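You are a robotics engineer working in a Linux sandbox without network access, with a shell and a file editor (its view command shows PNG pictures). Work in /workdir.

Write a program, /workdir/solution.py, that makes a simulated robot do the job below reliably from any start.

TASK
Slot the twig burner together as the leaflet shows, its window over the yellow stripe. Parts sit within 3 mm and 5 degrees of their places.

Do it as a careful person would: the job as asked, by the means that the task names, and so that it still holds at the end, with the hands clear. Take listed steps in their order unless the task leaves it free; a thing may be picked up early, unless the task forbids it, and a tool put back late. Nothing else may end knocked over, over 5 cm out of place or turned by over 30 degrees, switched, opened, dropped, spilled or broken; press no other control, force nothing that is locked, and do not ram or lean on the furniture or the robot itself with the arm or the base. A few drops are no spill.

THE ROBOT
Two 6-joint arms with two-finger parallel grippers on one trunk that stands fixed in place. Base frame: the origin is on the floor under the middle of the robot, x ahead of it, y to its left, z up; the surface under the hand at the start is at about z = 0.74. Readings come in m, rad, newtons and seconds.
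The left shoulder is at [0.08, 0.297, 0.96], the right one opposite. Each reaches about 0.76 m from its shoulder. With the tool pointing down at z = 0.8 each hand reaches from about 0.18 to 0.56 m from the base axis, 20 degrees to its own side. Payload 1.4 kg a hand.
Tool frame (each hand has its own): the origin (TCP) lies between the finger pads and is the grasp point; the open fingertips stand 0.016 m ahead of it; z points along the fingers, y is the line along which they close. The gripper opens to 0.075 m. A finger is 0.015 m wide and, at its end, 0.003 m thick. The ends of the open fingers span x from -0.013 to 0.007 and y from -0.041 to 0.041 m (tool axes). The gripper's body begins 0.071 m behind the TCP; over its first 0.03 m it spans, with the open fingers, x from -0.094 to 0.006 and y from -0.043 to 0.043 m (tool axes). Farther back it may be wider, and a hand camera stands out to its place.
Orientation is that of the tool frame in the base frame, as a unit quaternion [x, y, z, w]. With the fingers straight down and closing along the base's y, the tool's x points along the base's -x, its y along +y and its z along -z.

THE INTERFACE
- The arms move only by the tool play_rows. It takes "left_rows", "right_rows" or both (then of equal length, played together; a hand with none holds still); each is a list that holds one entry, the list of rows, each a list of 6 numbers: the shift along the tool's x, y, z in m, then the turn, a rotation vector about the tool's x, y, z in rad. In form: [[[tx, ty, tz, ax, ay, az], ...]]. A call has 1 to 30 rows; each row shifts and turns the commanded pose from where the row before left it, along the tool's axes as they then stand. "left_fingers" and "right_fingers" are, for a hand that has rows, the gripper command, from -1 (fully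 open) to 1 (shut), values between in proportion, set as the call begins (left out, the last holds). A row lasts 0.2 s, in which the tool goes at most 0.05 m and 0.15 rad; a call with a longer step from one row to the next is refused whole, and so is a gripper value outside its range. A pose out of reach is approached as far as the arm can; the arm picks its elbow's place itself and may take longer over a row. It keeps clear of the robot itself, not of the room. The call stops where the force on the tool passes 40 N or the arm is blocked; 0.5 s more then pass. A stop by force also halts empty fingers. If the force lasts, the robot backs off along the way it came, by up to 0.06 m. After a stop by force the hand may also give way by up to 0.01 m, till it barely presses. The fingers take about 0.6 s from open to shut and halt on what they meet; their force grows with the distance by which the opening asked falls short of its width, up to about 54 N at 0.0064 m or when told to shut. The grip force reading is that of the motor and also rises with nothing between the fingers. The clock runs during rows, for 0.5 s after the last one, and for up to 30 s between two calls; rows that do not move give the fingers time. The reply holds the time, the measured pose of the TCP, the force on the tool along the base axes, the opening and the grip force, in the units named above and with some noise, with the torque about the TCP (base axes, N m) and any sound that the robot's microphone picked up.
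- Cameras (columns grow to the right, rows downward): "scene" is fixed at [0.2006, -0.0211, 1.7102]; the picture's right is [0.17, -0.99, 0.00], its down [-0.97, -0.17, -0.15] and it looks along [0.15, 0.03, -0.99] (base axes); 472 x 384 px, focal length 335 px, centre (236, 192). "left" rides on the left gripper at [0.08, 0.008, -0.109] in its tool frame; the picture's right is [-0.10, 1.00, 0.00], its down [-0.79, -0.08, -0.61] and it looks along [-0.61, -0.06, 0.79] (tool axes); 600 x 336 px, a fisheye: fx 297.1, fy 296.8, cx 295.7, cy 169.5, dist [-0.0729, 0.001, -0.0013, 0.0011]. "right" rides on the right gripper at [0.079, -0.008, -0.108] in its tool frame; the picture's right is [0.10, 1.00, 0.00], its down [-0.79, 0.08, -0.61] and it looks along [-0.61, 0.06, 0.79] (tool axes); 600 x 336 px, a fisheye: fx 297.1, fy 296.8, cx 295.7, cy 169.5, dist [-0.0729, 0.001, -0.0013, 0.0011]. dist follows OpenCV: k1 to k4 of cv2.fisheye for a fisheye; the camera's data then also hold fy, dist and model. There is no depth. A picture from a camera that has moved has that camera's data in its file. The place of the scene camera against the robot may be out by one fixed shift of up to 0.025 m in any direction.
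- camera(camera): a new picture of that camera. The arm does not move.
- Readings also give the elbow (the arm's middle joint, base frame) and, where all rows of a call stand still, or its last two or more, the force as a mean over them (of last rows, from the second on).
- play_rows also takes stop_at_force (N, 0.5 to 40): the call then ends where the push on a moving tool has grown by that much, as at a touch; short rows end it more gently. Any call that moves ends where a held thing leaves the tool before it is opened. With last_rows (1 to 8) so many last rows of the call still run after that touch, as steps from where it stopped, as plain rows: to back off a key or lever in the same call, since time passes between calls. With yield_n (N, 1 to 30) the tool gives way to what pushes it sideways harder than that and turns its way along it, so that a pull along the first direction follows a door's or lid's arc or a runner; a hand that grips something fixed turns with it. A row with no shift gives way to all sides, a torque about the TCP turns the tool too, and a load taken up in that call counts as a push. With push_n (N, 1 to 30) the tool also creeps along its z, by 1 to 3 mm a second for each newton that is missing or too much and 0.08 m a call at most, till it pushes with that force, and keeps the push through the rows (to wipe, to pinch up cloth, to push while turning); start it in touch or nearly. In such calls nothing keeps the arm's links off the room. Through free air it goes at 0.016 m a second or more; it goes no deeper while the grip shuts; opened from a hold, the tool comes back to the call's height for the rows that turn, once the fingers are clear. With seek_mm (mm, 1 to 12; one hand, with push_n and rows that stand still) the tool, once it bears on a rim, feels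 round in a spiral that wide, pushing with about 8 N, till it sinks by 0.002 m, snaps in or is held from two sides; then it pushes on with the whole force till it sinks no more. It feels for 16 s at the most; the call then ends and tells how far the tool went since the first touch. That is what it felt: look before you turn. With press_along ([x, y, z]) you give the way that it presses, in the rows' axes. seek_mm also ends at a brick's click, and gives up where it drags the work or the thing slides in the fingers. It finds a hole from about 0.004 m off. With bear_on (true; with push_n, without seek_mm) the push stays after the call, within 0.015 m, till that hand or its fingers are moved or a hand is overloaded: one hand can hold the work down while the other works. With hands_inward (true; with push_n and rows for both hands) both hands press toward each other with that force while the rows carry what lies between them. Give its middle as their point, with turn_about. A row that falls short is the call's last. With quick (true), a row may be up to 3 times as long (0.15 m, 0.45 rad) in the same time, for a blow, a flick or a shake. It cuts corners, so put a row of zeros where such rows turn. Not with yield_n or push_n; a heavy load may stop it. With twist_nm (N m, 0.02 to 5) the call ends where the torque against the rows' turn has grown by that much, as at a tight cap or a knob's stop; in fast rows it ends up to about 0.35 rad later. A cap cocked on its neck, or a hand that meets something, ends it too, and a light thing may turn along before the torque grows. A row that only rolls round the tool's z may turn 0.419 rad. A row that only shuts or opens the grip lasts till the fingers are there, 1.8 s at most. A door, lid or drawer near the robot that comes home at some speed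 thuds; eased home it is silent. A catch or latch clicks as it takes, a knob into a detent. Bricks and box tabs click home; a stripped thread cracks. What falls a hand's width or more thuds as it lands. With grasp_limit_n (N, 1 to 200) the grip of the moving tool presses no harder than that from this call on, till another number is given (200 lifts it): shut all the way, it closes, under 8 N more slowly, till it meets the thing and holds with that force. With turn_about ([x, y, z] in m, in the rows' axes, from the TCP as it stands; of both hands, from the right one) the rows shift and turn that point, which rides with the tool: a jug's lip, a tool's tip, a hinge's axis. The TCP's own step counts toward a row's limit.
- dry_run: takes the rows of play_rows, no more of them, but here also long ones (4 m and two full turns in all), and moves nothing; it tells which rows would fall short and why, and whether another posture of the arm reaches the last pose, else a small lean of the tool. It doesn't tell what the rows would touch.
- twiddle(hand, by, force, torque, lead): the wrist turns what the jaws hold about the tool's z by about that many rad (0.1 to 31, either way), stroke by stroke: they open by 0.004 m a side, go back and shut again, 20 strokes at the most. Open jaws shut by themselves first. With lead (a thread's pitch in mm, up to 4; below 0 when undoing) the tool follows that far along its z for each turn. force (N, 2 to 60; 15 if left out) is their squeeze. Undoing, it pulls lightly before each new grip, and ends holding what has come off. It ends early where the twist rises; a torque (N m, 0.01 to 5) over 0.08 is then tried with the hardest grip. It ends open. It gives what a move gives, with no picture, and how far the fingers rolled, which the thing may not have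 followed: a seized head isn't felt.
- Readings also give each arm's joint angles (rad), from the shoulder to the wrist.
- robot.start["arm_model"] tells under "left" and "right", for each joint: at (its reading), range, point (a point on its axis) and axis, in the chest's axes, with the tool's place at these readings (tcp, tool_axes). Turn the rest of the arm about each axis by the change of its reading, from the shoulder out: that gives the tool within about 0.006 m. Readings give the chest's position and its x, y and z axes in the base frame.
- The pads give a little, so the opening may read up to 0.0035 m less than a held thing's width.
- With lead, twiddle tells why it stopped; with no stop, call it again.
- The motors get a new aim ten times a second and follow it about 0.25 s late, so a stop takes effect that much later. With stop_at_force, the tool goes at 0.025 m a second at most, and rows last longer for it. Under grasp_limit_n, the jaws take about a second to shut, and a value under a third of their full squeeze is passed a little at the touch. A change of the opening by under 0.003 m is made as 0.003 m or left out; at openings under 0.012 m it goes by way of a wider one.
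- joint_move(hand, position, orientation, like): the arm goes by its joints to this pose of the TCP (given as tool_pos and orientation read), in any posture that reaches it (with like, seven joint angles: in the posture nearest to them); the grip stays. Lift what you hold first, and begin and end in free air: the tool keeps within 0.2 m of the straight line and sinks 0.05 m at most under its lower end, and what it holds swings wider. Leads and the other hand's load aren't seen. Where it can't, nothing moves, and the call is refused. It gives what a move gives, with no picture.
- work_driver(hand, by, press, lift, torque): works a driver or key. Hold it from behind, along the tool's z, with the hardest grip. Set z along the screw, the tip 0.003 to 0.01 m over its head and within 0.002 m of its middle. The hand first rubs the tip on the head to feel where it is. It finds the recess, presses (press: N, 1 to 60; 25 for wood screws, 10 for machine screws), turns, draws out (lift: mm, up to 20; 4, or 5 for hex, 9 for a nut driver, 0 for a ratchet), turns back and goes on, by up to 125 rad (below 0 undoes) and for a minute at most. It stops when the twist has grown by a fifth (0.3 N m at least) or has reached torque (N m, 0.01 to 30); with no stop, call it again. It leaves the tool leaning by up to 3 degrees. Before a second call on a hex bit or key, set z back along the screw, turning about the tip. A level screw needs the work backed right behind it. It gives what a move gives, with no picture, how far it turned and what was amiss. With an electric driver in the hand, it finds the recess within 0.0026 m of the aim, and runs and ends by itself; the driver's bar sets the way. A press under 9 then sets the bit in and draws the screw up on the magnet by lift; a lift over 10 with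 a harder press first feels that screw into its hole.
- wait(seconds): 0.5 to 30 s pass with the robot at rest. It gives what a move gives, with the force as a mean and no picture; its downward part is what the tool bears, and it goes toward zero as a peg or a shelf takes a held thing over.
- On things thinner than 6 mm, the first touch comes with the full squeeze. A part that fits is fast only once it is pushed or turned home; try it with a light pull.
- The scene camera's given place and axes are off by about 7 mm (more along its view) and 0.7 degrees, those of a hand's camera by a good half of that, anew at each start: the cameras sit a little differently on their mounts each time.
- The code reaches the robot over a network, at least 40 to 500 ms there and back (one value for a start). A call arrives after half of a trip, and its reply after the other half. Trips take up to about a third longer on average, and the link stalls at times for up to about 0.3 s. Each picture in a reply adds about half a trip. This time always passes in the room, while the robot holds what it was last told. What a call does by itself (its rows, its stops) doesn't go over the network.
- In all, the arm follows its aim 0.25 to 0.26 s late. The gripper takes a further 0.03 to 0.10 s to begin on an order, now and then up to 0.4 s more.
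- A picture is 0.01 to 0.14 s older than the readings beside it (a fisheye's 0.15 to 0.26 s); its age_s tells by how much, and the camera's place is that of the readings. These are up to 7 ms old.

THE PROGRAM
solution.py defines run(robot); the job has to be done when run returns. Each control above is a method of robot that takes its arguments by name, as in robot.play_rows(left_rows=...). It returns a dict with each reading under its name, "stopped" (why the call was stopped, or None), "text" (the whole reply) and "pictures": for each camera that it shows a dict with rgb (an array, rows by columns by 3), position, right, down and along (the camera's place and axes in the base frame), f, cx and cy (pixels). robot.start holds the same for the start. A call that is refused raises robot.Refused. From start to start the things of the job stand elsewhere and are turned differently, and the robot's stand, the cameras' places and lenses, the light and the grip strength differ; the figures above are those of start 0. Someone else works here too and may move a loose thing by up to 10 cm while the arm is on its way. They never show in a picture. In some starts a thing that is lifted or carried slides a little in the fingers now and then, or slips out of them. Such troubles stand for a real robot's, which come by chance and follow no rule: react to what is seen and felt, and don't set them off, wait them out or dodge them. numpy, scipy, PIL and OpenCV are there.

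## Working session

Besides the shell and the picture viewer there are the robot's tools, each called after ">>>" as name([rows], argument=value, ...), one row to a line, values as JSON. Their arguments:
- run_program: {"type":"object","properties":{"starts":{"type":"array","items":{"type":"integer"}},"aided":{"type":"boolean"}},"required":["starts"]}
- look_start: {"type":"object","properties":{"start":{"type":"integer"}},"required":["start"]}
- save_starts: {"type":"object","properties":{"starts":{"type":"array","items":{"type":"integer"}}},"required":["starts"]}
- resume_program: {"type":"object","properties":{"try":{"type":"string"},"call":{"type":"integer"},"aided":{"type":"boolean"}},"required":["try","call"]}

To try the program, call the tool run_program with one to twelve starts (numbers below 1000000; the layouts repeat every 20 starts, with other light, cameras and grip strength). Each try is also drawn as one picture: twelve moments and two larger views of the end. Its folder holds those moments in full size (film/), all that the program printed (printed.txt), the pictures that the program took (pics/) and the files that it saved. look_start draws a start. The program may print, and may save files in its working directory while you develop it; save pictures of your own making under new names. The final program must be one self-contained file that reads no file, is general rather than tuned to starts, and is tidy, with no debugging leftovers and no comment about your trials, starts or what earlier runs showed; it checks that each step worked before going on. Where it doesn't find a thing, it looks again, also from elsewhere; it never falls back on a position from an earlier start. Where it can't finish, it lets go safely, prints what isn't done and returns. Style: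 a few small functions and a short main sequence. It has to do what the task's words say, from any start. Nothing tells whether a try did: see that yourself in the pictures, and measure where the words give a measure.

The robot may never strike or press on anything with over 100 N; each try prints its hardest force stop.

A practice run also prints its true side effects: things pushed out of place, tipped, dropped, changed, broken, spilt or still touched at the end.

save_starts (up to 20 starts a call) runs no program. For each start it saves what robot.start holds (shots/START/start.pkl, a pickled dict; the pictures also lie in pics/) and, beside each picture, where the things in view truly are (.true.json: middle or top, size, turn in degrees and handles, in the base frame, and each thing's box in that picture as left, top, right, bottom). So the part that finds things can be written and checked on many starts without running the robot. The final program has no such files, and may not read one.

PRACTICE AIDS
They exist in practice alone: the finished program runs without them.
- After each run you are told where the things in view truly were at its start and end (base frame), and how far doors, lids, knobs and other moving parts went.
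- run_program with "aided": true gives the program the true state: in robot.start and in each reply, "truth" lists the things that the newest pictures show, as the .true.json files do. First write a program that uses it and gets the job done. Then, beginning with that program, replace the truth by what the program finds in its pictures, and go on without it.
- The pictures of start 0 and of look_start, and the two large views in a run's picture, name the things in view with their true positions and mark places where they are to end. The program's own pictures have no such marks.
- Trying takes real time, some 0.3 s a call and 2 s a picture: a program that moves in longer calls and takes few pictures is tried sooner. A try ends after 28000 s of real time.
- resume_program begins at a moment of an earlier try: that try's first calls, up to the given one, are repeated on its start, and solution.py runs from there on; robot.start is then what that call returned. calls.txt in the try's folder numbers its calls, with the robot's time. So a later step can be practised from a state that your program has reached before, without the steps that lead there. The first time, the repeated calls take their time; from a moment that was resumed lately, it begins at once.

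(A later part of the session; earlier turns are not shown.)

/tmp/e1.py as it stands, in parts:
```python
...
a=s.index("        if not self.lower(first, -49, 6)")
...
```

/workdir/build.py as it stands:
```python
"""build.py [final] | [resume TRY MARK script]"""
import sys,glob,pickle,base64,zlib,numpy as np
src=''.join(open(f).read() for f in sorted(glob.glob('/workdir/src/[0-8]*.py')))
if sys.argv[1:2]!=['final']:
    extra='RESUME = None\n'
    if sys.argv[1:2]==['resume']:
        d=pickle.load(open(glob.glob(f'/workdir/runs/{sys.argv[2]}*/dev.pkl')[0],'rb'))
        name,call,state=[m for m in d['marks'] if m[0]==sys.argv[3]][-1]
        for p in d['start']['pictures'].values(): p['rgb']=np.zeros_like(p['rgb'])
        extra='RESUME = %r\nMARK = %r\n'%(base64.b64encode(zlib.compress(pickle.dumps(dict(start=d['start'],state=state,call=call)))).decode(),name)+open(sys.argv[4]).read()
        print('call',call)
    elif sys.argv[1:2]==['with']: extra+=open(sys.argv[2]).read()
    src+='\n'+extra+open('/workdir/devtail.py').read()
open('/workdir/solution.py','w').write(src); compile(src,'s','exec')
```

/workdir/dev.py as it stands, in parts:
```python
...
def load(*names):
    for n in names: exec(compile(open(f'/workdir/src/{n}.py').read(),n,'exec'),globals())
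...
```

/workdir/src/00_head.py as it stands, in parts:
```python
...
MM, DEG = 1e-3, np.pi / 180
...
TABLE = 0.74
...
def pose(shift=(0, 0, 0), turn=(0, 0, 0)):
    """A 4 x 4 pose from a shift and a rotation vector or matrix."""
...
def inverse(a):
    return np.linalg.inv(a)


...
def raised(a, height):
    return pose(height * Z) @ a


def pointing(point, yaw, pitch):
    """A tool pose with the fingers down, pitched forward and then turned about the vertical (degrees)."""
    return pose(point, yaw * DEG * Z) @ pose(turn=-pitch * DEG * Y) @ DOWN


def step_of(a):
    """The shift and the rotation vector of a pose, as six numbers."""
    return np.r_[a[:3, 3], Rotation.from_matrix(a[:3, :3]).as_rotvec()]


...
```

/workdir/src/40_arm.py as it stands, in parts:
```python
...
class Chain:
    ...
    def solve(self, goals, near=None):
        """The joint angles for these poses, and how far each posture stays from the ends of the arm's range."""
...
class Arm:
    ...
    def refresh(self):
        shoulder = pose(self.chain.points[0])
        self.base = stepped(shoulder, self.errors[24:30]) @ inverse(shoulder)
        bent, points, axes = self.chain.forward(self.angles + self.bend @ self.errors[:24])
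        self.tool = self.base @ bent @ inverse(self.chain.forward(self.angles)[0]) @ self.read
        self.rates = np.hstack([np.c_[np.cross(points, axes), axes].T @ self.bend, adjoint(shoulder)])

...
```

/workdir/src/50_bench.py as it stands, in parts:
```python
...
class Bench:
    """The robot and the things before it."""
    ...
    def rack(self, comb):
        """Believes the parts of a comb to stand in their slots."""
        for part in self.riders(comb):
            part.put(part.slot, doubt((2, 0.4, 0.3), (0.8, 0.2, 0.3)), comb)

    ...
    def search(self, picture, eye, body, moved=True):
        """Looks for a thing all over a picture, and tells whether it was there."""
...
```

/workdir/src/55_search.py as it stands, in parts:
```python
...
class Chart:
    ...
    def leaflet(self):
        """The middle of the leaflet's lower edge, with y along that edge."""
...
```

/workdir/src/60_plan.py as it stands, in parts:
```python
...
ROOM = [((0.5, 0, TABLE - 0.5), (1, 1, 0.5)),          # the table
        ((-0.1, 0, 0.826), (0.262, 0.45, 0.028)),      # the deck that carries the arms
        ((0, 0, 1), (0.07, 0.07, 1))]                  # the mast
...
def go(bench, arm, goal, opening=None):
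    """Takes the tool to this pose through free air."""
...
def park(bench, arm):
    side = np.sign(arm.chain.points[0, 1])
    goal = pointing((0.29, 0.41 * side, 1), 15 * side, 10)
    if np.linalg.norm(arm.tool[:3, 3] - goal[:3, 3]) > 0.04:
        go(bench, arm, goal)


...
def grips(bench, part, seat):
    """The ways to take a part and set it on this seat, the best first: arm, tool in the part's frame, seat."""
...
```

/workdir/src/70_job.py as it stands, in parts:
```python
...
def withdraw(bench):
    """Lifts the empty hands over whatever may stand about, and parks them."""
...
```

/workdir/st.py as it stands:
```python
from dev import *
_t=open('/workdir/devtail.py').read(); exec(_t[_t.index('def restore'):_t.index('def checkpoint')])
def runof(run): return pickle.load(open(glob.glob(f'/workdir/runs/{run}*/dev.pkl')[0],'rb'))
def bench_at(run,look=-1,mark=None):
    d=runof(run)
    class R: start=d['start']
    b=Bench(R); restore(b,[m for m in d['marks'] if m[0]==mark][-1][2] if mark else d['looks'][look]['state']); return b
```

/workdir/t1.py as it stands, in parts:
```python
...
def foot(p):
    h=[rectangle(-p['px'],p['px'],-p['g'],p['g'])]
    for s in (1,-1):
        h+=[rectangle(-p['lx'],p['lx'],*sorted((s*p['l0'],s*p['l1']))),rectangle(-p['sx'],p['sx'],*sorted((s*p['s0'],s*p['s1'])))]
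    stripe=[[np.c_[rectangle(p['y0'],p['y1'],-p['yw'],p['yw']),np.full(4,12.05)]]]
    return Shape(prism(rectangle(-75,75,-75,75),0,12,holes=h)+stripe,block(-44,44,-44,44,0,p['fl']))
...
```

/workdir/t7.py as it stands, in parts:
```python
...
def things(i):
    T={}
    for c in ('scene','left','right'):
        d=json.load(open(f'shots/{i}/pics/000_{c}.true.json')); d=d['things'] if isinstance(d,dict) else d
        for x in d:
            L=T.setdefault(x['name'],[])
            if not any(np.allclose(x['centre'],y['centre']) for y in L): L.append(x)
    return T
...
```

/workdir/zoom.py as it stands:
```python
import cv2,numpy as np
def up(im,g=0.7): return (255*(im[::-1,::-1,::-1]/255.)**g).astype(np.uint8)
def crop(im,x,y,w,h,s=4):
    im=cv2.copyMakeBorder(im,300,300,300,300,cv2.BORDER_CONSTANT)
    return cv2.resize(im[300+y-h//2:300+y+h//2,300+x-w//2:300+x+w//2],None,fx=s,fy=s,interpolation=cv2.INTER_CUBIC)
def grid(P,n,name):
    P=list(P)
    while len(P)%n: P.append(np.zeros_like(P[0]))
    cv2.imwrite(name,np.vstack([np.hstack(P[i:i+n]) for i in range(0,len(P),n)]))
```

```bash
cd /workdir && for s in 42 47 51; do ./lg 026_start$s 300 | grep -E '^ >|mark pick' | sed -E 's/off .* F /F /; s/tcp in part.*call/call/' | awk '{printf "%s ; ", $0} /left/{print ""}' | cut -c1-520 | sed 's/ w [0-9.]*//g; s/== mark pick//'; done | head -24
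```

```text
 fire grate call 13 ;  > gripped F [1.4 -0.6 -0.1] lag [1.2 -0.4 -0.2] call 28 ;  > lifted F [1.2 -0.6 -1.9] lag [0.2 0.9 -3.4] call 31 ;  > tried F [-0.8 -0.2 3.2] lag [-1. 0.5 7.4] call 47 ;  > left F [0.9 -1.4 -0.8] lag [-0.8 0.6 -4.8] call 52 ; 
 left liner call 53 ; 
 > gripped F [0.6 0.3 1. ] lag [0.7 0.7 1.4] call 71 ;  > lifted F [0. -0.4 -3.6] lag [-7.7 -1.9 -11.9] call 74 ;  > tried F [0.3 0.6 0.8] lag [-5.4 -3. -0. ] call 92 ;  > left F [0. 0.2 -1.2] lag [-1.1 -0.9 -4.8] call 97 ; 
 right liner call 98 ;  > gripped F [0.1 0. 0.4] lag [-0.7 -1.2 1.1] call 118 ;  > lifted F [-0.3 0.1 -2.2] lag [-7. -1.8 -11.2] call 121 ;  > tried F [0.2 0.7 3. ] lag [-6.9 -6. 2.2] call 140 ;  > left F [1.2 1.3 0.2] lag [-1.7 -1.1 -5.3] call 145 ; 
 right side plate call 146 ;  > gripped F [-0.7 -0.1 0. ] lag [0.6 -1.2 2.6] call 158 ;  > lifted F [1. 0.4 -2.9] lag [-4.4 0. -15.9] call 162 ;  > missed F [-2.7 3.2 -4.8] lag [-2.4 4.9 -9.9] call 181 ;  > tried F [0.4 -1.1 0.2] lag [-5.5 3.3 -5. ] call 194 ;  > left F [-0.6 1.3 0.5] lag [0.3 0.7 2.7] call 199 ; 
 left side plate call 200 ; 
 > gripped F [-1.4 0.1 -0. ] lag [0.9 1.2 0.4] call 212 ;  > lifted F [3.2 -1.2 -2.8] lag [-3.5 1.5 -15.6] call 216 ;  > tried F [-0.4 -0.1 2.2] lag [-6.1 5. 2.6] call 235 ;  > left F [0.2 0.2 -0.7] lag [0.5 0.8 -4.6] call 240 ; 
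 plain plate call 243 ;  > gripped F [-0.2 0.3 1.7] lag [1.4 0.5 2.5] call 257 ;  > lifted F [-0.1 -0.7 -2.9] lag [-13. 2.4 -20.9] call 260 ;  > missed F [0. 0.3 -3.3] lag [5.2 2.9 -7.6] call 301 ;  > missed F [-1.8 1.1 -3.3] lag [0.3 2.9 -8.9] call 335 ;  > tried F [-3. 3.3 1.5] lag [-4.6 6.8 0.5] call 363 ;  > left F [1. -0.9 -1.2] lag [0.4 0.6 -4.6] call 368 ; 
 window plate call 369 ;  > gripped F [1.4 -0.1 -0. ] lag [0.8 2.3 -1.9] call 385 ;  > lifted F [-0.9 -0.1 -3.7] lag [-6. 2.1 -13.6] call 388 ;  > missed F [-0.4 1. -2.7] lag [-1.1 4.6 -6.3] call 403 ;  > tried F [0.1 1.5 0.9] lag [-3.3 5.2 5.2] call 424 ;  > left F [0.2 -0.1 0.3] lag [-0.1 1.7 -1.7] call 429 ; 
 flue top call 440 ;  > gripped F [-1.2 -0.4 1.5] lag [-0.5 1.1 -0.3] call 454 ;  > lifted F [0.2 0.8 -4.3] lag [-7.8 -0.7 -6.4] call 457 ;  > missed F [-1.9 -1.4 -3.9] lag [-5.9 -3.4 -11.4] call 493 ;  > tried F [-1. -0.7 -2.3] lag [-6.2 -2. -8.4] call 512 ;  > left F [0.4 -0.1 0.6] lag [-1.3 -0.3 0. ] call 517 ; 
 lower pot bar call 518 ;  > gripped F [-0.2 0.2 0.2] lag [1.2 1.2 4.4] call 528 ;  > lifted F [3.3 -0.7 -1.7] lag [-0.2 1.1 1.3] call 531 ;  > tried F [2. -0.7 1.3] lag [-0.3 0.8 6.2] call 547 ;  > left F [-0.7 0.9 -0.7] lag [0.3 0.4 5.7] call 552 ; 
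 upper pot bar call 553 ;  > gripped F [-0.3 0.2 0.4] lag [0.2 -0.1 4. ] call 569 ;  > lifted F [0.4 0.1 -1.3] lag [-2.3 0.1 -0.3] call 572 ;  > tried F [0.2 -0.3 2.5] lag [-0.7 0.4 6.3] call 588 ;  > left F [0.8 0. 0.4] lag [0.5 -0.4 4.4] call 593 ; 
 fire grate call 13 ;  > gripped F [0. 0.1 0.1] lag [-0.1 -0.3 -1.9] call 26 ;  > lifted F [-0.3 -0.1 -2. ] lag [-5.3 5.2 -15.4] call 29 ;  > tried F [-2.4 1.6 1.7] lag [-6.9 4.3 1.3] call 45 ;  > left F [0.5 -0.2 -0.4] lag [-2.2 0.5 -4.9] call 50 ; 
 left liner call 51 ; 
 > gripped F [1. 0.3 0.6] lag [-0.3 1.7 1.8] call 67 ;  > lifted F [0.4 0.1 -2.2] lag [-7.7 -0.7 -16.3] call 70 ;  > tried F [-0.2 1.2 2.8] lag [-5.7 -1.8 -2.2] call 87 ;  > left F [0.2 0.4 -0.6] lag [-1.5 -2.3 -6.6] call 92 ; 
 right liner call 93 ;  > gripped F [0.8 0.2 0.4] lag [0.5 -1. 0.8] call 110 ;  > lifted F [-1.6 0.1 -3.1] lag [-4.2 -1.3 -10.1] call 113 ;  > tried F [-0.4 0.7 3.8] lag [-7.4 -5.2 1.2] call 133 ;  > left F [0. 0. -0.1] lag [1.8 0.6 -0.7] call 138 ; 
 right side plate call 139 ;  > gripped F [-0.1 -0.1 -0.2] lag [-1. -1.3 -4.7] call 155 ;  > lifted F [-1.7 0.2 -3.5] lag [-8.9 0.2 -13.8] call 159 ;  > tried F [0.8 -0.4 1.6] lag [-8.7 1.7 -2.9] call 178 ;  > left F [3.5 -2.8 1.2] lag [-0.9 -1.5 1. ] call 183 ; 
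 left side plate call 184 ; 
 > gripped F [-1.3 0.2 0.2] lag [-1.1 -0.5 1.8] call 199 ;  > lifted F [-4. 0.5 -3.5] lag [-6.5 -0.9 -16.6] call 203 ;  > tried F [0. 0. 0.2] lag [-9.3 5.4 -2. ] call 222 ;  > left F [0.7 -0.9 -0.6] lag [-0.5 -0.8 -4.4] call 227 ; 
 plain plate call 230 ;  > gripped F [-0.4 0.1 -0. ] lag [-2.1 -0.7 -4.2] call 250 ;  > lifted F [-2.2 0.7 -2.9] lag [-13.7 1.5 -29. ] call 254 ;  > tried F [-0.1 0.3 -1.6] lag [-4.5 3.2 -7.7] call 286 ;  > left F [-0.9 0.3 -0.8] lag [-2.4 -1.6 -3.8] call 291 ; 
 window plate call 292 ;  > gripped F [0.6 0. 1.2] lag [-0.7 -2.1 2.6] call 303 ;  > lifted F [0.9 -0.6 -2.3] lag [-7.9 -1.7 -16.3] call 307 ;  > tried F [1. -0.1 0.6] lag [-4.2 2.7 -0.6] call 333 ;  > left F [0.1 0.5 -1.1] lag [-2.1 -1.3 -2.2] call 338 ; 
 flue top call 341 ;  > gripped F [-0.8 -0.1 0. ] lag [1.6 -0.2 -2.7] call 357 ;  > lifted F [0.5 -0.4 -3.7] lag [-4.4 -1.9 -11.8] call 360 ;  > tried F [0. 1.2 0.7] lag [-9.3 -4.9 -11.1] call 374 ;  > left F [-0.7 -1.4 -0.7] lag [1.8 1. -2.3] call 379 ; 
 lower pot bar call 380 ;  > gripped F [-0.4 0.1 0.3] lag [-1.4 -1.1 -0. ] call 395 ;  > lifted F [0.3 0.2 -0.5] lag [-4.6 -0.6 -1.8] call 398 ;  > tried F [0.7 0. 1.9] lag [-2.8 -0.9 -0.1] call 415 ;  > left F [-3.8 3.1 -1.9] lag [-1.4 -1. 4.5] call 420 ; 
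 upper pot bar call 421 ;  > gripped F [0.1 0.1 0.5] lag [-0.4 -3.3 3.1] call 432 ;  > lifted F [-0.7 -0.1 -1.1] lag [-6.4 0.5 -3.8] call 435 ;  > tried F [-0.1 0.6 1.7] lag [-2.8 -0.5 3.6] call 452 ;  > left F [4.4 -0.2 0.4] lag [-1.1 -2.4 -1.4] call 457 ; 
```

```bash
cd /workdir && cat exp_motion.py | head -50; ./lg 026_start45 200 | sed -n '28,75p'
```

```text
def run(robot):
    A={s:Arm(robot,s) for s in ('left','right')}
    K={s:Kin(robot.start,s) for s in A}
    T=truth_of(robot.start)
    f=np.array(T['burner foot plate'][0]['centre'])
    log=[]
    A['right'].go([0.3,-0.35,0.96],ori(0))
    L=A['left'];k=K['left']
    p0,R0=f+[0.02,0,0.115],ori(0,15)
    L.go(p0+[0,0,0.05],R0,fingers=0.9); L.go(p0,R0)
    q0=k.ik(p0,R0)[0]; pm,Rm=k.fk(q0)[:2]
    def play(seq,tag,pic=False,hold=1):
        rows=[]
        for p,R in seq:
            rows.append(list(map(float,L.cR.T@(p-L.cp)))+list(map(float,Rot.from_matrix(L.cR.T@R).as_rotvec()))); L.cp,L.cR=p,R
        r=robot.play_rows(left_rows=[rows+[[0.]*6]*hold]); r.pop('truth',None)
        e=dict(tag=tag,r=r,cmd=(L.cp,L.cR))
        if pic: e['pic']=robot.camera(camera='left')['pictures']['left']
        log.append(e)
    def J(d): 
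        p,R=k.fk(q0+d)[:2]; return p-pm+p0,R@Rm.T@R0
    def C(*d): return p0+np.array(d)*1e-3,R0
    E=np.eye(6)
    for j in range(6):
        for s in (1,-1,1,-1):
            play([J(E[j]*s*0.03),J(E[j]*s*0.03),J(E[j]*s*0.015),J(E[j]*0)],('back',j,s),True,2)
    for n in range(12): play([C(0,0.3*max(0,n-3),10),C(0,0.3*max(0,n-3),10),C(0,0.3*max(0,n-3),5),C(0,0.3*max(0,n-3),0)],('vert',n))
    for n in range(12):
        c=np.array([0,0.3*max(0,n-3),0]); qq=k.ik(*C(*c))[0]-q0; d=np.array([1,-1,1,1,1,1])*0.025
        play([J(qq+d),J(qq+d),J(qq+d),J(qq+d/2),J(qq)],('all',n))
    for n in range(12):
        c=np.array([0,0.3*max(0,n-3),0]); qq=k.ik(*C(*c))[0]-q0; d=np.array([1,-1,1,1,1,1])*0.02
        play([J(qq+d*(-0.8)**i) for i in range(9)]+[J(qq)],('dither',n))
    for n in range(12):
        c=np.array([0,0.3*max(0,n-3),0]); qq=k.ik(*C(*c))[0]-q0; d=np.array([1,-1,1,1,1,1])*0.025
        play([J(qq+d),J(qq+d),J(qq+d),J(qq)],('fast',n))
    for n in range(30): play([C(0,0.4*n,0)],('creep',n),hold=0)
    play([C(0,0,0)],('reset',0))
    for a in (4,5,6,7,8,9,10,12,14,-4,-5,-6,-7,-8,-9,-10,-12,-14):
        q=k.ik(np.array(log[-1]['r']['left_tool_pos']),Rot.from_quat(log[-1]['r']['left_orientation']).as_matrix())[0]-q0
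        c=E[0]*q[0]
        play([J(c),J(c+E[0]*a*1e-3),J(c)],('pulse',a))
    pickle.dump((robot.start,log),open('log.pkl','wb'))
 > left off [0. 0.8 -0.6] [0. 0.1 0. ] F [0.7 0.4 -0.8] w 0.0637 lag [-2.6 -0.4 -2.7] tcp in part [5.6 3.4 70.8] call 60
== mark pick left liner call 61
 grip left (0, 35, 0, 0.35, 0.032)
 grip left (0, 35, 0, 0.32, 0.031)
 > gripped off [98.5 -169. 2. ] [-0.1 0. -13.9] F [-0.8 0.9 0.1] w 0.0126 lag [-0.3 -1.7 3.2] tcp in part [-1.4 0.3 106.6] call 82
 > lifted off [99.8 -168.1 39.8] [-0.3 -0.7 -13.6] F [-0.4 -0.5 -2.9] w 0.0126 lag [-7.6 3.2 -20.4] tcp in part [-1.1 0.1 107.5] call 86
== mark fit left liner call 89
 [-3. -3. -3.5 5. 4. ] [-6.7 -5.5 -1.4]
 [-3. -3. -3.9 5. 4. 0. 6. ] [-6.9 -3.8 -1.6]
 [-3. -3. -4.3 5. 4. 0. 12. ] [-7.3 0.3 -1.6]
 [-3. -3. -4.7 5. 4. 0. 18. ] [-7.9 2.4 -2.1]
 [-3. -3. -5.1 5. 4. 0. 24. ] [-7.9 2.9 -2.3]
 [-3 0 -9 5 4 0 2] [-6.7 1.4 -6.4]
 [0. 0. -17.] [-3.2 0.9 -8.7]
 > tried off [2.4 -0. -0.2] [0.1 -0.2 0.1] F [-2.2 1.9 5. ] w 0.0126 lag [-9.5 5.8 -3.5] tcp in part [0. -0. 107.2] call 105
 > left off [0.5 -0.3 -0.3] [0.1 0.2 0.1] F [-1.9 3.2 -0.4] w 0.0248 lag [-0.7 -1.7 -2.3] tcp in part [-1.2 1.7 151.8] call 110
== mark pick right liner call 111
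 grip right (0, 15, 0, 0.27, 0.049)
 grip right (0, 15, 0, 0.28, 0.049)
 > gripped off [83.8 -146. 1.8] [-0. 0. -14.] F [1.4 0.7 -0.1] w 0.0126 lag [-1.1 1.1 -4. ] tcp in part [-2. 0.2 105. ] call 127
 > lifted off [83.8 -147. 39.6] [-0.4 0.3 -14.2] F [0. -0.4 -1.9] w 0.0126 lag [-4.6 -1.9 -13.4] tcp in part [-1.8 -0. 105.6] call 130
== mark fit right liner call 133
 [-3. -3. -3.5 5. 4. ] [-3.7 0.2 0.7]
 [-3. -3. -3.9 5. 4. 0. 6. ] [-3.5 0.5 0.6]
 [-3. -3. -4.3 5. 4. 0. 12. ] [-3.6 2. 0.3]
 [-3. -3. -4.7 5. 4. 0. 18. ] [-4.4 2.7 0.3]
 [-3. -3. -5.1 5. 4. 0. 24. ] [-4.9 3.5 0.7]
 [-3. -3. -5.5 5. 4. 0. 30. ] [-5.1 3.8 0.2]
 [-3 0 -9 5 4 0 2] [-3. 0.1 0.1]
 > missed off [5.2 -3.7 16.6] [4.1 -3.9 -0.1] F [0.4 -1.6 -3.1] w 0.0126 lag [-9. -18.1 -16.7] tcp in part [-1.2 0.1 105. ] call 149
 [-3. -3. -3.5 5. 4. ] [-3.3 0. 0.5]
 [-3. -3. -3.9 5. 4. 0. 6. ] [-3.1 0.3 0.1]
 [-3. -3. -4.3 5. 4. 0. 12. ] [-3. 1. -0.]
 [-3. -3. -4.7 5. 4. 0. 18. ] [-2.7 1.4 0.1]
 [-3. -3. -5.1 5. 4. 0. 24. ] [-2.7 1.8 0.1]
 [-3. -3. -5.5 5. 4. 0. 30. ] [-2.9 1.9 0.2]
 [-3 0 -9 5 4 0 2] [-3.2 0.2 -0.2]
 > missed off [4.5 -3.5 14.9] [4.2 -4.4 -0.3] F [-0.9 -3.9 -2.7] w 0.0126 lag [-6.3 -30.1 -20.8] tcp in part [-1.2 0.1 105.5] call 165
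 [-3. -3. -3.5 5. 4. ] [-1.9 -0.5 0.1]
 [-3. -3. -3.9 5. 4. 0. 6. ] [-2. -0.4 0.1]
 [-3. -3. -4.3 5. 4. 0. 12. ] [-1.7 0.2 -0.1]
 [-3. -3. -4.7 5. 4. 0. 18. ] [-1.4 0.8 -0.2]
 [-3. -3. -5.1 5. 4. 0. 24. ] [-1.8 1.1 -0.1]
 [-3. -3. -5.5 5. 4. 0. 30. ] [-1.8 1.5 -0.2]
 [-3 0 -9 5 4 0 2] [-2.4 -0.1 -0.7]
 > missed off [3.1 -3.2 11.7] [4.2 -3.9 -0.2] F [0. -4. -3.9] w 0.0126 lag [-7.5 -40.6 -33.2] tcp in part [-1.1 0.1 105.5] call 181
 [-3. -3. -3.5 5. 4. ] [-3.7 -0.9 0.1]
 [-3. -3. -3.9 5. 4. 0. 6. ] [-3.7 -0.7 0. ]
```

```bash
cd /workdir && cat > t21.py <<'E'
from st import *
d=runof('026_start43')
class R: start=d['start']
b=Bench(R)
np.set_printoptions(precision=1,suppress=True)
for i,L in enumerate(d['looks']):
    s=L['state']['arms'][1]; a=b.arms[1]
    if L['call']<25: continue
    q=s['angles']; qa=a.chain.solve(s['aim'],q)[0]
    print(i,L['call'],L['side'],(qa-q)*1e3,np.round(q,2).tolist(),(s['read']-s['aim'])[:3,3]*1e3,s['reply']['right_contact_force'],[l for l in s['reply']['text'].split('\n') if 'allow' in l])
print(s['reply']['text'])
E
python3 t21.py; grep -rh "joints allow" runs/0[01]*/printed.txt runs/0[012]*/log.txt 2>/dev/null | sort | uniq -c | sort -rn | head -5 | cut -c1-300
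```

```text
8 26 right [ 2.3  4.3  2.  -1.4 -1.5  1.1] [0.21, 0.31, 2.41, 0.18, 1.39, -0.66] [ 1.6 -0.6  1.4] [-0.8, 0.0, 0.4] ["right joints allow a turn about the tool's z of: [2.967, -1.396]"]
9 30 right [ -2.2 -13.7  -5.   -6.   -2.6  -3.5] [0.21, 0.2, 2.37, 0.34, 1.4, -0.66] [-5.7 -0.9 -4.8] [0.1, -0.4, -3.4] ["right joints allow a turn about the tool's z of: [2.967, -1.396]"]
10 32 right [ 3.1 -7.7 -7.6 -1.8  6.6  2.6] [0.59, 0.91, 1.21, 0.76, 1.72, 0.7] [-3.1 -2.8 -5.8] [4.6, 3.0, -3.2] ["right joints allow a turn about the tool's z of: [1.222, -2.793]"]
11 34 left [ 3.1 -7.7 -7.6 -1.8  6.6  2.6] [0.59, 0.91, 1.21, 0.76, 1.72, 0.7] [-3.1 -2.8 -5.8] [4.6, 3.0, -3.2] ["right joints allow a turn about the tool's z of: [1.222, -2.793]"]
12 35 right [ 3.  -8.1 -7.9 -1.7  6.5  2.6] [0.59, 0.91, 1.22, 0.76, 1.72, 0.7] [-3.3 -2.8 -6.1] [4.6, 3.0, -3.2] ["right joints allow a turn about the tool's z of: [1.222, -2.793]"]
13 46 right [  12.    83.3 -159.9   71.7   42.    -2.5] [0.59, 0.84, 1.36, 0.65, 1.66, 0.71] [-18.6 -11.2  -1. ] [1.2, 1.1, -3.1] ["right joints allow a turn about the tool's z of: [1.222, -0.175]"]
14 47 left [  12.    83.3 -159.9   71.7   42.    -2.5] [0.59, 0.84, 1.36, 0.65, 1.66, 0.71] [-18.6 -11.2  -1. ] [1.2, 1.1, -3.1] ["right joints allow a turn about the tool's z of: [1.222, -0.175]"]
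15 48 right [  12.    83.  -158.9   71.2   42.    -2.5] [0.59, 0.84, 1.36, 0.65, 1.66, 0.71] [-18.5 -11.1  -0.9] [1.2, 1.1, -3.1] ["right joints allow a turn about the tool's z of: [1.222, -0.175]"]
16 59 right [  17.6  219.3 -368.7  183.9   74.5  -11.3] [0.59, 0.82, 1.39, 0.62, 1.68, 0.71] [-33.6 -18.2  12.3] [0.8, -0.4, -3.5] ["right joints allow a turn about the tool's z of: [1.222, 0.0]"]
17 60 left [  17.6  219.3 -368.7  183.9   74.5  -11.3] [0.59, 0.82, 1.39, 0.62, 1.68, 0.71] [-33.6 -18.2  12.3] [0.8, -0.4, -3.5] ["right joints allow a turn about the tool's z of: [1.222, 0.0]"]
18 61 right [  17.6  219.5 -368.9  184.3   74.6  -11.3] [0.59, 0.82, 1.39, 0.62, 1.67, 0.71] [-33.6 -18.2  12.3] [0.8, -0.4, -3.5] ["right joints allow a turn about the tool's z of: [1.222, 0.0]"]
19 71 right [  27.3  329.2 -540.2  301.4  133.   -10.2] [0.58, 0.91, 1.33, 0.59, 1.66, 0.7] [-34.4 -12.9  28.7] [-0.4, -0.1, 2.0] ["right joints allow a turn about the tool's z of: [1.222, 0.0]"]
20 72 left [  27.3  329.2 -540.2  301.4  133.   -10.2] [0.58, 0.91, 1.33, 0.59, 1.66, 0.7] [-34.4 -12.9  28.7] [-0.4, -0.1, 2.0] ["right joints allow a turn about the tool's z of: [1.222, 0.0]"]
time_s: 130.5
left_tool_pos: [0.3695, 0.0374, 0.9047]
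left_orientation: [0.5, 0.836, -0.088, 0.21]
left_contact_force: [0.0, 1.0, 0.6]
left_moment: [0.04, -0.02, 0.03]
left_width: 0.075
left_grasp_force: 0.0
left_joint angles: [0.698, 0.297, 0.0, 1.806, 0.592, 1.466, -0.356]
left_elbow: [0.135, 0.237, 1.2119]
right_tool_pos: [0.4722, -0.0139, 0.7787]
right_orientation: [0.065, 0.984, 0.057, 0.153]
right_contact_force: [-0.4, -0.1, 2.0]
right_moment: [-0.12, 0.16, 0.01]
right_width: 0.0516
right_grasp_force: 58.1
right_joint angles: [0.581, 0.908, 0.0, 1.325, 0.593, 1.663, 0.7]
right_elbow: [0.2512, -0.1749, 1.123]
right joints allow a turn about the tool's z of: [1.222, 0.0]
chest position: [0.0, -0.0001, 0.9602]
chest axes: [[1.0, 0.0, 0.0], [0.0, 1.0, 0.0], [0.0, 0.0, 1.0]]
      1 left joints allow a turn about the tool's z of: [1.745, -2.618]
      1   ! 61 play_rows None left hand out of reach, approached as far as the arm can: row 8 (row 8: the arm would meet the robot's body; short by 0.031 m and 0.122 rad) left joints allow a turn about the tool's z of: [2.094, 0.0]
      1   ! 59 play_rows None right joints allow a turn about the tool's z of: [1.222, -2.967]
      1   ! 57 play_rows None right joints allow a turn about the tool's z of: [1.92, -2.094]
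      1   ! 56 play_rows None right joints allow a turn about the tool's z of: [1.92, -2.094]
```

```bash
cd /workdir && cat > t22.py <<'E'
from dev import *
from t7 import things
def say(*a): pass
for i in range(20):
    T=things(i)
    print(i,' '.join(f"{n.split()[0][:5]}{n.split()[-1][0]}({T[n][0]['centre'][0]*1e3:.0f},{T[n][0]['centre'][1]*1e3:.0f},{T[n][0]['yaw']:.0f})" if n in T else n+'?' for n in ('burner foot plate','liner comb','plate comb','bar comb','flue top','fire grate')))
print({n:(v[0].get('size'),v[0]['yaw']) for n,v in things(2).items()})
print(sorted({n for i in range(20) for n in things(i)}))
E
python3 t22.py
```

```text
0 burnep(375,75,-90) linerc(510,-135,-91) platec(442,257,-91) barc(232,201,-82) fluet(345,-190,3) fireg(233,-49,-4)
1 burnep(375,125,-90) linerc(491,-31,-89) platec(446,299,-81) barc(257,322,-73) fluet(299,-68,114) fireg(236,150,139)
2 burnep(425,25,-90) linerc(456,-192,-75) platec(516,208,-92) barc(363,230,-90) fluet(303,-238,-156) fireg(289,132,-93)
3 burnep(475,-25,-90) linerc(600,-191,-94) platec(521,143,-90) barc(333,82,-103) fluet(466,-236,-94) fireg(336,-241,147)
4 burnep(375,25,-90) linerc(433,-137,-70) platec(446,192,-90) barc(299,209,-88) fluet(267,-144,152) fireg(416,-316,-107)
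5 burnep(425,75,-90) linerc(514,-82,-104) platec(492,256,-85) barc(350,248,-90) fluet(308,-103,-5) fireg(277,113,158)
6 burnep(425,25,-90) liner comb? platec(536,195,-79) barc(312,184,-112) fluet(491,-276,171) fireg(364,-321,-9)
7 burner foot plate? linerc(563,-212,-99) plate comb? barc(408,166,-90) fluet(415,-283,178) fireg(397,-112,178)
8 burnep(425,75,-90) linerc(547,-120,-83) platec(485,249,-78) barc(326,292,-90) fluet(329,-221,-23) fireg(278,-65,5)
9 burnep(425,25,-90) linerc(497,-184,-102) platec(511,192,-82) barc(286,180,-98) fluet(338,-282,8) fireg(383,-124,-13)
10 burnep(475,75,-90) liner comb? platec(528,246,-88) barc(331,212,-94) fluet(430,-228,116) fireg(596,-190,-113)
11 burner foot plate? liner comb? plate comb? barc(303,257,-73) fluet(306,-119,-114) fireg(492,-234,-169)
12 burnep(425,75,-90) linerc(524,-94,-94) platec(491,247,-81) barc(315,213,-97) fluet(370,-114,-115) fireg(278,105,83)
13 burnep(475,125,-90) liner comb? platec(522,305,-92) barc(357,293,-104) fluet(472,-151,92) fireg(316,-121,-162)
14 burnep(375,25,-90) linerc(512,-125,-93) platec(430,212,-89) barc(257,203,-108) fluet(368,-216,-134) fireg(216,-131,107)
15 burnep(375,25,-90) linerc(491,-125,-80) platec(496,210,-89) barc(284,195,-75) fluet(382,-265,-11) fireg(226,22,80)
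16 burnep(475,25,-90) linerc(522,-158,-78) platec(564,191,-88) barc(386,202,-109) fluet(360,-232,131) fireg(325,54,-72)
17 burnep(425,25,-90) linerc(538,-143,-106) platec(480,208,-97) barc(329,218,-93) fluet(400,-155,-83) fireg(285,-244,179)
18 burnep(425,75,-90) linerc(541,-104,-99) platec(477,251,-99) barc(327,229,-106) fluet(339,-110,-81) fireg(271,88,46)
19 burnep(425,25,-90) linerc(563,-156,-89) platec(540,188,-91) barc(342,178,-85) fluet(358,-285,-7) fireg(281,-97,79)
{'side plate': ([0.124, 0.003, 0.124], -2.0), 'plain plate': ([0.124, 0.003, 0.11], -2.0), 'window plate': ([0.124, 0.003, 0.11], -2.0), 'fire grate': ([0.052, 0.082, 0.024], -93.0), 'firebrick liner': ([0.013, 0.082, 0.114], -75.0), 'flue top': ([0.116, 0.116, 0.02], -156.0), 'lower pot bar': ([0.112, 0.003, 0.033], 0.0), 'upper pot bar': ([0.112, 0.003, 0.033], 0.0), 'bar comb': ([0.075, 0.07, 0.018], -90.0), 'plate comb': ([0.135, 0.13, 0.032], -92.0), 'burner foot plate': ([0.15, 0.15, 0.012], -90.0), 'liner comb': ([0.1, 0.09, 0.024], -75.0)}
['bar comb', 'blanket', 'burner foot plate', 'fire grate', 'firebrick liner', 'flue top', 'leaflet', 'liner comb', 'lower pot bar', 'plain plate', 'plate comb', 'side plate', 'upper pot bar', 'window plate']
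```

```bash
cd /workdir && cat > exp6.py <<'E'
def _probe(robot):
    b = Bench(robot); rng = np.random.default_rng(3); out = []
    withdraw(b)
    def dry(arm, goals):
        aims = [arm.aim] + goals
        rows = [step_of(inverse(p) @ q).tolist() for p, q in zip(aims, aims[1:])]
        return robot.robot.dry_run(**{arm.side + '_rows': [rows]})['text']
    for arm in b.arms:
        s = np.sign(arm.chain.points[0, 1]); n = 0
        go(b, arm, pointing((0.33, 0.1 * s, 0.97), 0, 0))
        while n < 130:
            g = pointing((rng.uniform(0.19, 0.3), s * rng.uniform(-0.15, 0.33), rng.uniform(0.755, 0.8)), rng.uniform(-150, 150), rng.uniform(-15, 35))
            q, room = arm.chain.solve(np.array([g, raised(g, 0.1)]))
            if room.min() < 0.15: continue
            balls = arm.balls(q[0], 0.075); o = np.abs(balls[:, :3] - ROOM[1][0]) - ROOM[1][1]
            gap = np.linalg.norm(np.maximum(o, 0), axis=1) + np.minimum(o.max(1), 0) - balls[:, 3]
            if not -0.015 < gap.min() < 0.04: continue
            n += 1; out.append(('deck', arm.side, g, q[0], dry(arm, [pose(0.07 * X) @ g, g])))
        park(b, arm)
    L, R = b.arms
    for k in range(6):
        while True:
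            t = pointing((rng.uniform(0.33, 0.45), rng.uniform(0.03, 0.12), 0.96), rng.uniform(-120, 30), rng.uniform(0, 50))
            if L.chain.solve(t)[1] > 0.15: break
        b.wary = False; go(b, L, t); n = 0
        while n < 35:
            g = pointing((rng.uniform(0.3, 0.52), rng.uniform(-0.15, 0.05), rng.uniform(0.85, 0.98)), rng.uniform(-100, 100), rng.uniform(0, 35))
            far = pose(-0.15 * Y) @ g
            q, room = R.chain.solve(np.array([g, far]))
            if room.min() < 0.15: continue
            A, B = R.balls(q[0], 0.075), L.balls(L.angles, 0.075)
            gap = np.linalg.norm(A[:, None, :3] - B[:, :3], axis=2) - A[:, None, 3] - B[:, 3]
            if not -0.005 < gap.min() < 0.06: continue
            n += 1; out.append(('arm', L.angles, g, q[0], dry(R, [far, g])))
    pickle.dump(out, open('probe.pkl', 'wb'))
run = _probe
E
python3 build.py with exp6.py
```

```text
(no output)
```

>>> run_program(starts=[0])

```text
start 0: the program ran to its end; ended at 67 s after 482 calls; force stops 0; side effects: none; picture: runs/027_start0/film.png
truly, at the start (base frame, m): side plate middle [0.443, 0.311, 0.808], turned -1.0 degrees; side plate middle [0.442, 0.275, 0.808], turned -1.0 degrees; plain plate middle [0.442, 0.239, 0.801], turned -1.0 degrees; window plate middle [0.441, 0.203, 0.801], turned -1.0 degrees; fire grate middle [0.233, -0.049, 0.752], turned -4.0 degrees; firebrick liner middle [0.51, -0.109, 0.803], turned -91.0 degrees; firebrick liner middle [0.509, -0.161, 0.803], turned -91.0 degrees; flue top middle [0.345, -0.19, 0.75], turned 3.0 degrees; lower pot bar middle [0.229, 0.221, 0.762], turned 8.0 degrees; upper pot bar middle [0.235, 0.181, 0.762], turned 8.0 degrees; plate comb middle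 [0.442, 0.257, 0.756], turned -91.0 degrees; bar comb middle [0.232, 0.201, 0.749], turned -82.0 degrees; burner foot plate middle [0.375, 0.075, 0.746], turned -90.0 degrees; liner comb middle [0.51, -0.135, 0.752], turned -91.0 degrees; leaflet middle [0.678, 0.067, 0.873], turned -90.0 degrees
truly, at the end (base frame, m): side plate middle [0.443, 0.311, 0.808], turned -1.0 degrees; side plate middle [0.442, 0.275, 0.808], turned -1.0 degrees; plain plate middle [0.442, 0.239, 0.801], turned -1.0 degrees; window plate middle [0.441, 0.203, 0.801], turned -1.0 degrees; fire grate middle [0.233, -0.049, 0.752], turned -4.0 degrees; firebrick liner middle [0.51, -0.109, 0.803], turned -91.0 degrees; firebrick liner middle [0.509, -0.161, 0.803], turned -91.0 degrees; flue top middle [0.345, -0.19, 0.75], turned 3.0 degrees; lower pot bar middle [0.229, 0.221, 0.762], turned 8.0 degrees; upper pot bar middle [0.235, 0.181, 0.762], turned 8.0 degrees; burner foot plate middle [0.375, 0.075, 0.746], turned -90.0 degrees; plate comb middle [0.442, 0.257, 0.756], turned -91.0 degrees; bar comb middle [0.232, 0.201, 0.749], turned -82.0 degrees; blanket middle [0.419, -0.427, 0.763], its own corners [[0.283, -0.424, 0.741], [0.389, -0.472, 0.741], [0.488, -0.38, 0.745], [0.446, -0.512, 0.741]], 21% lying open; leaflet middle [0.678, 0.067, 0.873], turned -90.0 degrees; liner comb middle [0.51, -0.135, 0.752], turned -91.0 degrees
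calls 12 pics 0 cpu 4
```

```bash
cd /workdir && cat > t23.py <<'E'
from st import *
import re
b=bench_at('026_start40',look=3); A={a.side:a for a in b.arms}
for a in b.arms: a.errors[:]=0; a.refresh()
P=pickle.load(open('runs/027_start0/probe.pkl','rb'))
print({re.sub(r'[\d.]+','#',p[-1])[:150] for p in P})
def short(t):
    m=re.search(r'row 2[^;]*; short by ([\d.]+)',t); return float(m.group(1))*1e3 if m else 0
D=[]
for k,side,g,q,t in P:
    if k=='deck':
        balls=A[side].balls(q,.075); o=np.abs(balls[:,:3]-ROOM[1][0])-ROOM[1][1]
        gap=np.linalg.norm(np.maximum(o,0),axis=1)+np.minimum(o.max(1),0)-balls[:,3]
        D.append((gap.min()*1e3,short(t),gap.argmin(),*balls[gap.argmin(),:3]*1e3))
D=np.array(D)
for lo in range(-15,40,5):
    m=(D[:,0]>=lo)&(D[:,0]<lo+5); print(lo,m.sum(),(D[m,1]>0).sum(),[(int(r[1]),int(r[2])) for r in D[m] if r[1]>0][:14])
D=[]
for k,ql,g,q,t in P:
    if k=='arm':
        X_,B=A['right'].balls(q,.075),A['left'].balls(ql,.075)
        gap=np.linalg.norm(X_[:,None,:3]-B[:,:3],axis=2)-X_[:,None,3]-B[:,3]
        D.append((gap.min()*1e3,short(t),*np.unravel_index(gap.argmin(),gap.shape)))
D=np.array(D)
for lo in range(-5,60,5):
    m=(D[:,0]>=lo)&(D[:,0]<lo+5); print(lo,m.sum(),(D[m,1]>0).sum(),[(int(r[1]),int(r[2]),int(r[3])) for r in D[m] if r[1]>0][:14])
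b=bench_at('026_start43',look=16); L,R=b.arms
X_,B=R.balls(R.angles,.052),L.balls(L.angles,.075)
gap=np.linalg.norm(X_[:,None,:3]-B[:,:3],axis=2)-X_[:,None,3]-B[:,3]; print(gap.min(),np.unravel_index(gap.argmin(),gap.shape))
E
python3 t23.py
```

```text
{"right hand would fall short: row #, # (row #: the arm would meet the robot's body; short by # m and # rad; no clear posture reaches the last pose from", 'right hand would fall short: row # (row #: the arm would meet the other arm; short by # m and # rad; no clear posture reaches the last pose from here;', "right hand would fall short: row # (row #: the arm would meet the robot's body; short by # m and # rad; another posture of the arm reaches the last po", "left hand would fall short: row # (row #: the arm would meet the robot's body; short by # m and # rad; no clear posture reaches the last pose from her", "right hand would fall short: row # (row #: the arm would meet the robot's body; short by # m and # rad; no clear posture reaches the last pose from he", "left hand would fall short: row # (row #: the arm can't take that pose from this posture; short by # m and # rad; another posture of the arm reaches t", 'every row is in reach', "left hand would fall short: row # (row #: the arm would meet the robot's body; short by # m and # rad; another posture of the arm reaches the last pos"}
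-15 25 25 [(16, 29), (24, 33), (31, 21), (21, 22), (16, 22), (20, 33), (32, 31), (12, 20), (19, 33), (17, 22), (26, 22), (23, 23), (12, 20), (26, 33)]
-10 32 26 [(55, 33), (12, 29), (6, 33), (9, 33), (13, 13), (7, 29), (56, 33), (15, 21), (6, 33), (60, 33), (8, 31), (7, 33), (10, 13), (10, 20)]
-5 20 11 [(6, 23), (7, 33), (7, 20), (9, 20), (7, 23), (12, 33), (4, 22), (9, 13), (7, 13), (11, 25), (4, 13)]
0 23 6 [(9, 22), (13, 22), (6, 23), (8, 22), (7, 25), (7, 25)]
5 31 1 [(6, 22)]
10 20 0 []
15 24 0 []
20 19 0 []
25 21 0 []
30 28 0 []
35 14 0 []
-5 13 4 [(5, 8, 8), (6, 8, 29), (8, 8, 8), (8, 8, 23)]
0 21 3 [(5, 8, 29), (10, 7, 8), (20, 8, 23)]
5 11 3 [(8, 8, 8), (11, 7, 8), (5, 7, 8)]
10 16 1 [(7, 7, 8)]
15 9 0 []
20 15 0 []
25 20 0 []
30 15 0 []
35 16 0 []
40 15 0 []
45 23 0 []
50 19 0 []
55 14 0 []
0.01906570656042142 (np.int64(8), np.int64(15))
```

```bash
cd /workdir && cat > lay.py <<'E'
"""offline benches for the 20 layouts"""
from st import *
from t7 import things
RUNS={0:40,2:42,3:43,5:45,6:46,7:47,8:48,9:49,10:50,11:51,12:52,13:53}
def layout(i,errors=None):
    if i in RUNS: b=bench_at(f'026_start{RUNS[i]}',mark='pick fire grate')
    else:
        b=bench_at('026_start42',mark='pick fire grate'); T=things(i)
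        at=lambda n,dy: pose((*T[n][0]['centre'][:2],TABLE),(T[n][0]['yaw']+dy)*DEG*Z)
        b.foot.place=at('burner foot plate',90); b.parts[0].place=at('fire grate',90); b.parts[7].place=at('flue top',0)
        for c in b.combs: c.place=at(c.name,90); b.rack(c)
        if 'leaflet' in T: b.leaflet.place=at('leaflet',90)@pose((-0.1,0,0),24*DEG*Y)
        else: b.leaflet.place=pose((b.foot.place[0,3]+.2,b.foot.place[1,3],TABLE),24*DEG*Y)
    if errors is not None:
        rng=np.random.default_rng(errors)
        for a in b.arms: a.errors[:6]=rng.normal(size=6)*0.02*(errors>0); a.refresh()
    return b
def each(b):
    for p in b.parts:
        yield p
        p.place=b.foot.pose@p.seat; p.taken=p.done=True
if __name__=='__main__':
    for i in range(20):
        b=layout(i); out=[]
        for p in each(b):
            w=grips(b,p,b.foot.pose@p.seat)
            out.append((w[0][0].side[0]+'%d/%d/%d r%.2f g%d'%(*w[0][3][:4],w[0][3][4]*1e3) if w else '--').ljust(20))
        print(str(i).ljust(2),''.join(out))
E
python3 lay.py; python3 - <<'E'
import pickle,numpy as np
s=pickle.load(open('/workdir/shots/0/start.pkl','rb')); print(np.array(s['arm_model']['left']['range']))
E
```

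```text
0  l180/15/0 r1.02 g4  r0/25/0 r0.28 g46   r0/15/0 r0.51 g51   l0/15/0 r0.57 g63   l0/15/0 r0.65 g74   l0/25/0 r0.26 g46   l0/15/0 r0.30 g52   r180/20/0 r0.31 g72 l0/0/0 r0.14 g17    l0/0/-30 r0.21 g16  
1  l180/-10/0 r0.52 g23l0/25/0 r0.31 g48   r0/20/0 r0.35 g49   l0/15/0 r0.64 g67   l0/15/0 r0.64 g77   l0/25/0 r0.24 g52   l0/15/0 r0.29 g50   l180/15/0 r0.66 g55 l0/5/35 r0.26 g23   l0/10/35 r0.29 g21  
2  l0/0/0 r0.36 g25    r0/20/0 r0.29 g44   r0/15/0 r0.55 g50   l0/15/0 r0.26 g67   l0/15/0 r0.46 g77   l0/40/0 r0.29 g18   l0/20/0 r0.26 g53   r0/15/0 r0.26 g65   l0/15/0 r0.34 g59   l0/20/20 r0.25 g56  
3  r0/15/0 r0.62 g51   r0/25/0 r0.27 g44   r0/25/0 r0.42 g49   l0/35/0 r0.28 g53   l0/15/0 r0.24 g74   r0/55/0 r0.32 g21   l0/30/0 r0.27 g39   r0/15/0 r0.28 g70   r0/20/0 r0.34 g19   r0/30/20 r0.29 g16  
4  r0/15/0 r0.81 g52   r0/15/0 r0.42 g45   r0/15/0 r0.63 g50   l0/15/0 r0.46 g67   l0/15/0 r0.62 g77   l0/25/0 r0.23 g52   l0/15/0 r0.27 g47   r270/15/0 r0.43 g26 l0/10/0 r0.33 g18   l0/15/20 r0.30 g27  
5  l180/15/0 r0.72 g25 l0/35/0 r0.32 g32   r0/15/0 r0.28 g49   l0/15/0 r0.50 g60   l0/15/0 r0.58 g71   l0/35/0 r0.27 g29   l0/15/0 r0.23 g49   l180/15/0 r0.55 g22 l0/15/0 r0.46 g42   l0/15/20 r0.26 g34  
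6  r0/15/0 r0.50 g33   r0/25/0 r0.35 g54   r0/20/0 r0.23 g54   l0/15/0 r0.23 g64   l0/15/0 r0.25 g75   l0/40/0 r0.24 g31   l0/20/0 r0.24 g49   r0/20/0 r0.32 g78   l0/15/0 r0.33 g46   l0/30/20 r0.44 g23  
7  l0/20/0 r0.32 g37   r0/30/0 r0.23 g39   r0/20/0 r0.36 g50   l0/25/0 r0.27 g60   l0/20/0 r0.25 g73   l0/55/0 r0.24 g18   l0/25/0 r0.23 g45   r180/30/0 r0.35 g55 l0/20/0 r0.25 g41   l0/40/-30 r0.49 g23 
8  l0/15/0 r0.91 g44   r0/35/0 r0.25 g41   r0/20/0 r0.26 g51   l0/15/0 r0.46 g68   l0/15/0 r0.55 g78   l0/40/0 r0.28 g22   l0/20/0 r0.27 g52   r0/30/0 r0.26 g55   l0/15/0 r0.43 g49   l0/15/-30 r0.25 g20 
9  r0/15/0 r0.54 g22   r0/20/0 r0.24 g49   r0/15/0 r0.53 g53   l0/15/0 r0.29 g62   l0/15/0 r0.48 g72   l0/40/0 r0.32 g32   l0/20/0 r0.27 g47   r0/20/0 r0.36 g74   l0/15/20 r0.30 g13  l0/20/35 r0.24 g14  
10 --                  r0/45/0 r0.29 g41   r0/35/0 r0.22 g48   l0/20/0 r0.34 g66   l0/15/0 r0.42 g78   l0/45/0 r0.04 g14   l0/25/0 r0.23 g46   r0/40/0 r0.31 g34   l0/15/0 r0.27 g39   l0/30/20 r0.29 g23  
11 r180/20/0 r0.34 g40 l0/35/0 r0.26 g41   r0/20/0 r0.37 g49   l0/15/0 r0.49 g66   l0/15/0 r0.54 g77   l0/35/0 r0.26 g35   l0/15/0 r0.23 g48   l0/15/0 r0.54 g24   l0/15/20 r0.41 g22  l0/15/20 r0.25 g34  
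12 r180/15/0 r0.16 g17 r0/30/0 r0.27 g36   r0/15/0 r0.40 g49   l0/15/0 r0.50 g65   l0/15/0 r0.57 g75   l0/35/0 r0.27 g29   l0/15/0 r0.23 g45   l0/15/0 r0.38 g57   l0/10/0 r0.34 g22   l0/5/-30 r0.18 g12  
13 l0/15/0 r0.57 g60   l0/55/0 r0.26 g33   r0/35/0 r0.25 g44   l0/15/0 r0.43 g67   l0/15/0 r0.46 g76   l0/45/0 r0.08 g5    l0/25/0 r0.23 g50   l270/45/0 r0.32 g23 l0/15/0 r0.41 g52   l0/25/20 r0.25 g20  
14 l180/-10/0 r0.36 g12r0/15/0 r0.29 g45   r0/15/0 r0.50 g50   l0/15/0 r0.46 g66   l0/15/0 r0.63 g77   l0/25/0 r0.23 g52   l0/15/0 r0.27 g54   r180/15/0 r0.42 g68 l0/10/35 r0.25 g22  r180/10/-30 r0.05 g28
15 l180/-10/0 r0.36 g11r0/15/0 r0.42 g45   r0/15/0 r0.60 g50   l0/15/0 r0.46 g67   l0/15/0 r0.52 g77   l0/25/0 r0.23 g52   l0/15/0 r0.27 g60   r0/15/0 r0.42 g68   l0/10/20 r0.29 g21  l0/15/20 r0.30 g19  
16 l0/15/0 r0.48 g33   r0/30/0 r0.25 g39   r0/20/0 r0.38 g49   l0/25/0 r0.24 g65   l0/20/0 r0.23 g77   l0/50/0 r0.10 g6    l0/30/0 r0.32 g42   r180/30/0 r0.37 g55 l0/20/0 r0.22 g57   l0/30/-30 r0.31 g46 
17 r180/15/0 r0.52 g52 r0/20/0 r0.23 g44   r0/15/0 r0.35 g50   l0/15/0 r0.26 g67   l0/15/0 r0.56 g77   l0/40/0 r0.30 g18   l0/20/0 r0.26 g53   r180/15/0 r0.22 g51 l0/15/0 r0.34 g38   l0/20/20 r0.25 g43  
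18 r0/20/0 r0.35 g29   r0/35/0 r0.31 g36   r0/20/0 r0.37 g49   l0/15/0 r0.48 g67   l0/15/0 r0.58 g77   l0/35/0 r0.24 g30   l0/20/0 r0.29 g51   l0/15/0 r0.52 g32   l0/15/0 r0.44 g33   l0/10/-30 r0.22 g16 
19 l180/0/0 r0.37 g18  r0/25/0 r0.38 g41   r0/20/0 r0.32 g49   l0/15/0 r0.26 g68   l0/15/0 r0.24 g77   l0/40/0 r0.30 g23   l0/20/0 r0.26 g52   r0/15/0 r0.22 g60   l0/15/0 r0.34 g46   l0/20/20 r0.25 g7   
[[-2.58309  3.01942]
 [-1.53589  2.05949]
 [ 0.       0.     ]
 [ 0.03491  3.05433]
 [-1.53589  1.53589]
 [ 0.03491  3.10669]
 [-2.05949  2.05949]]
```

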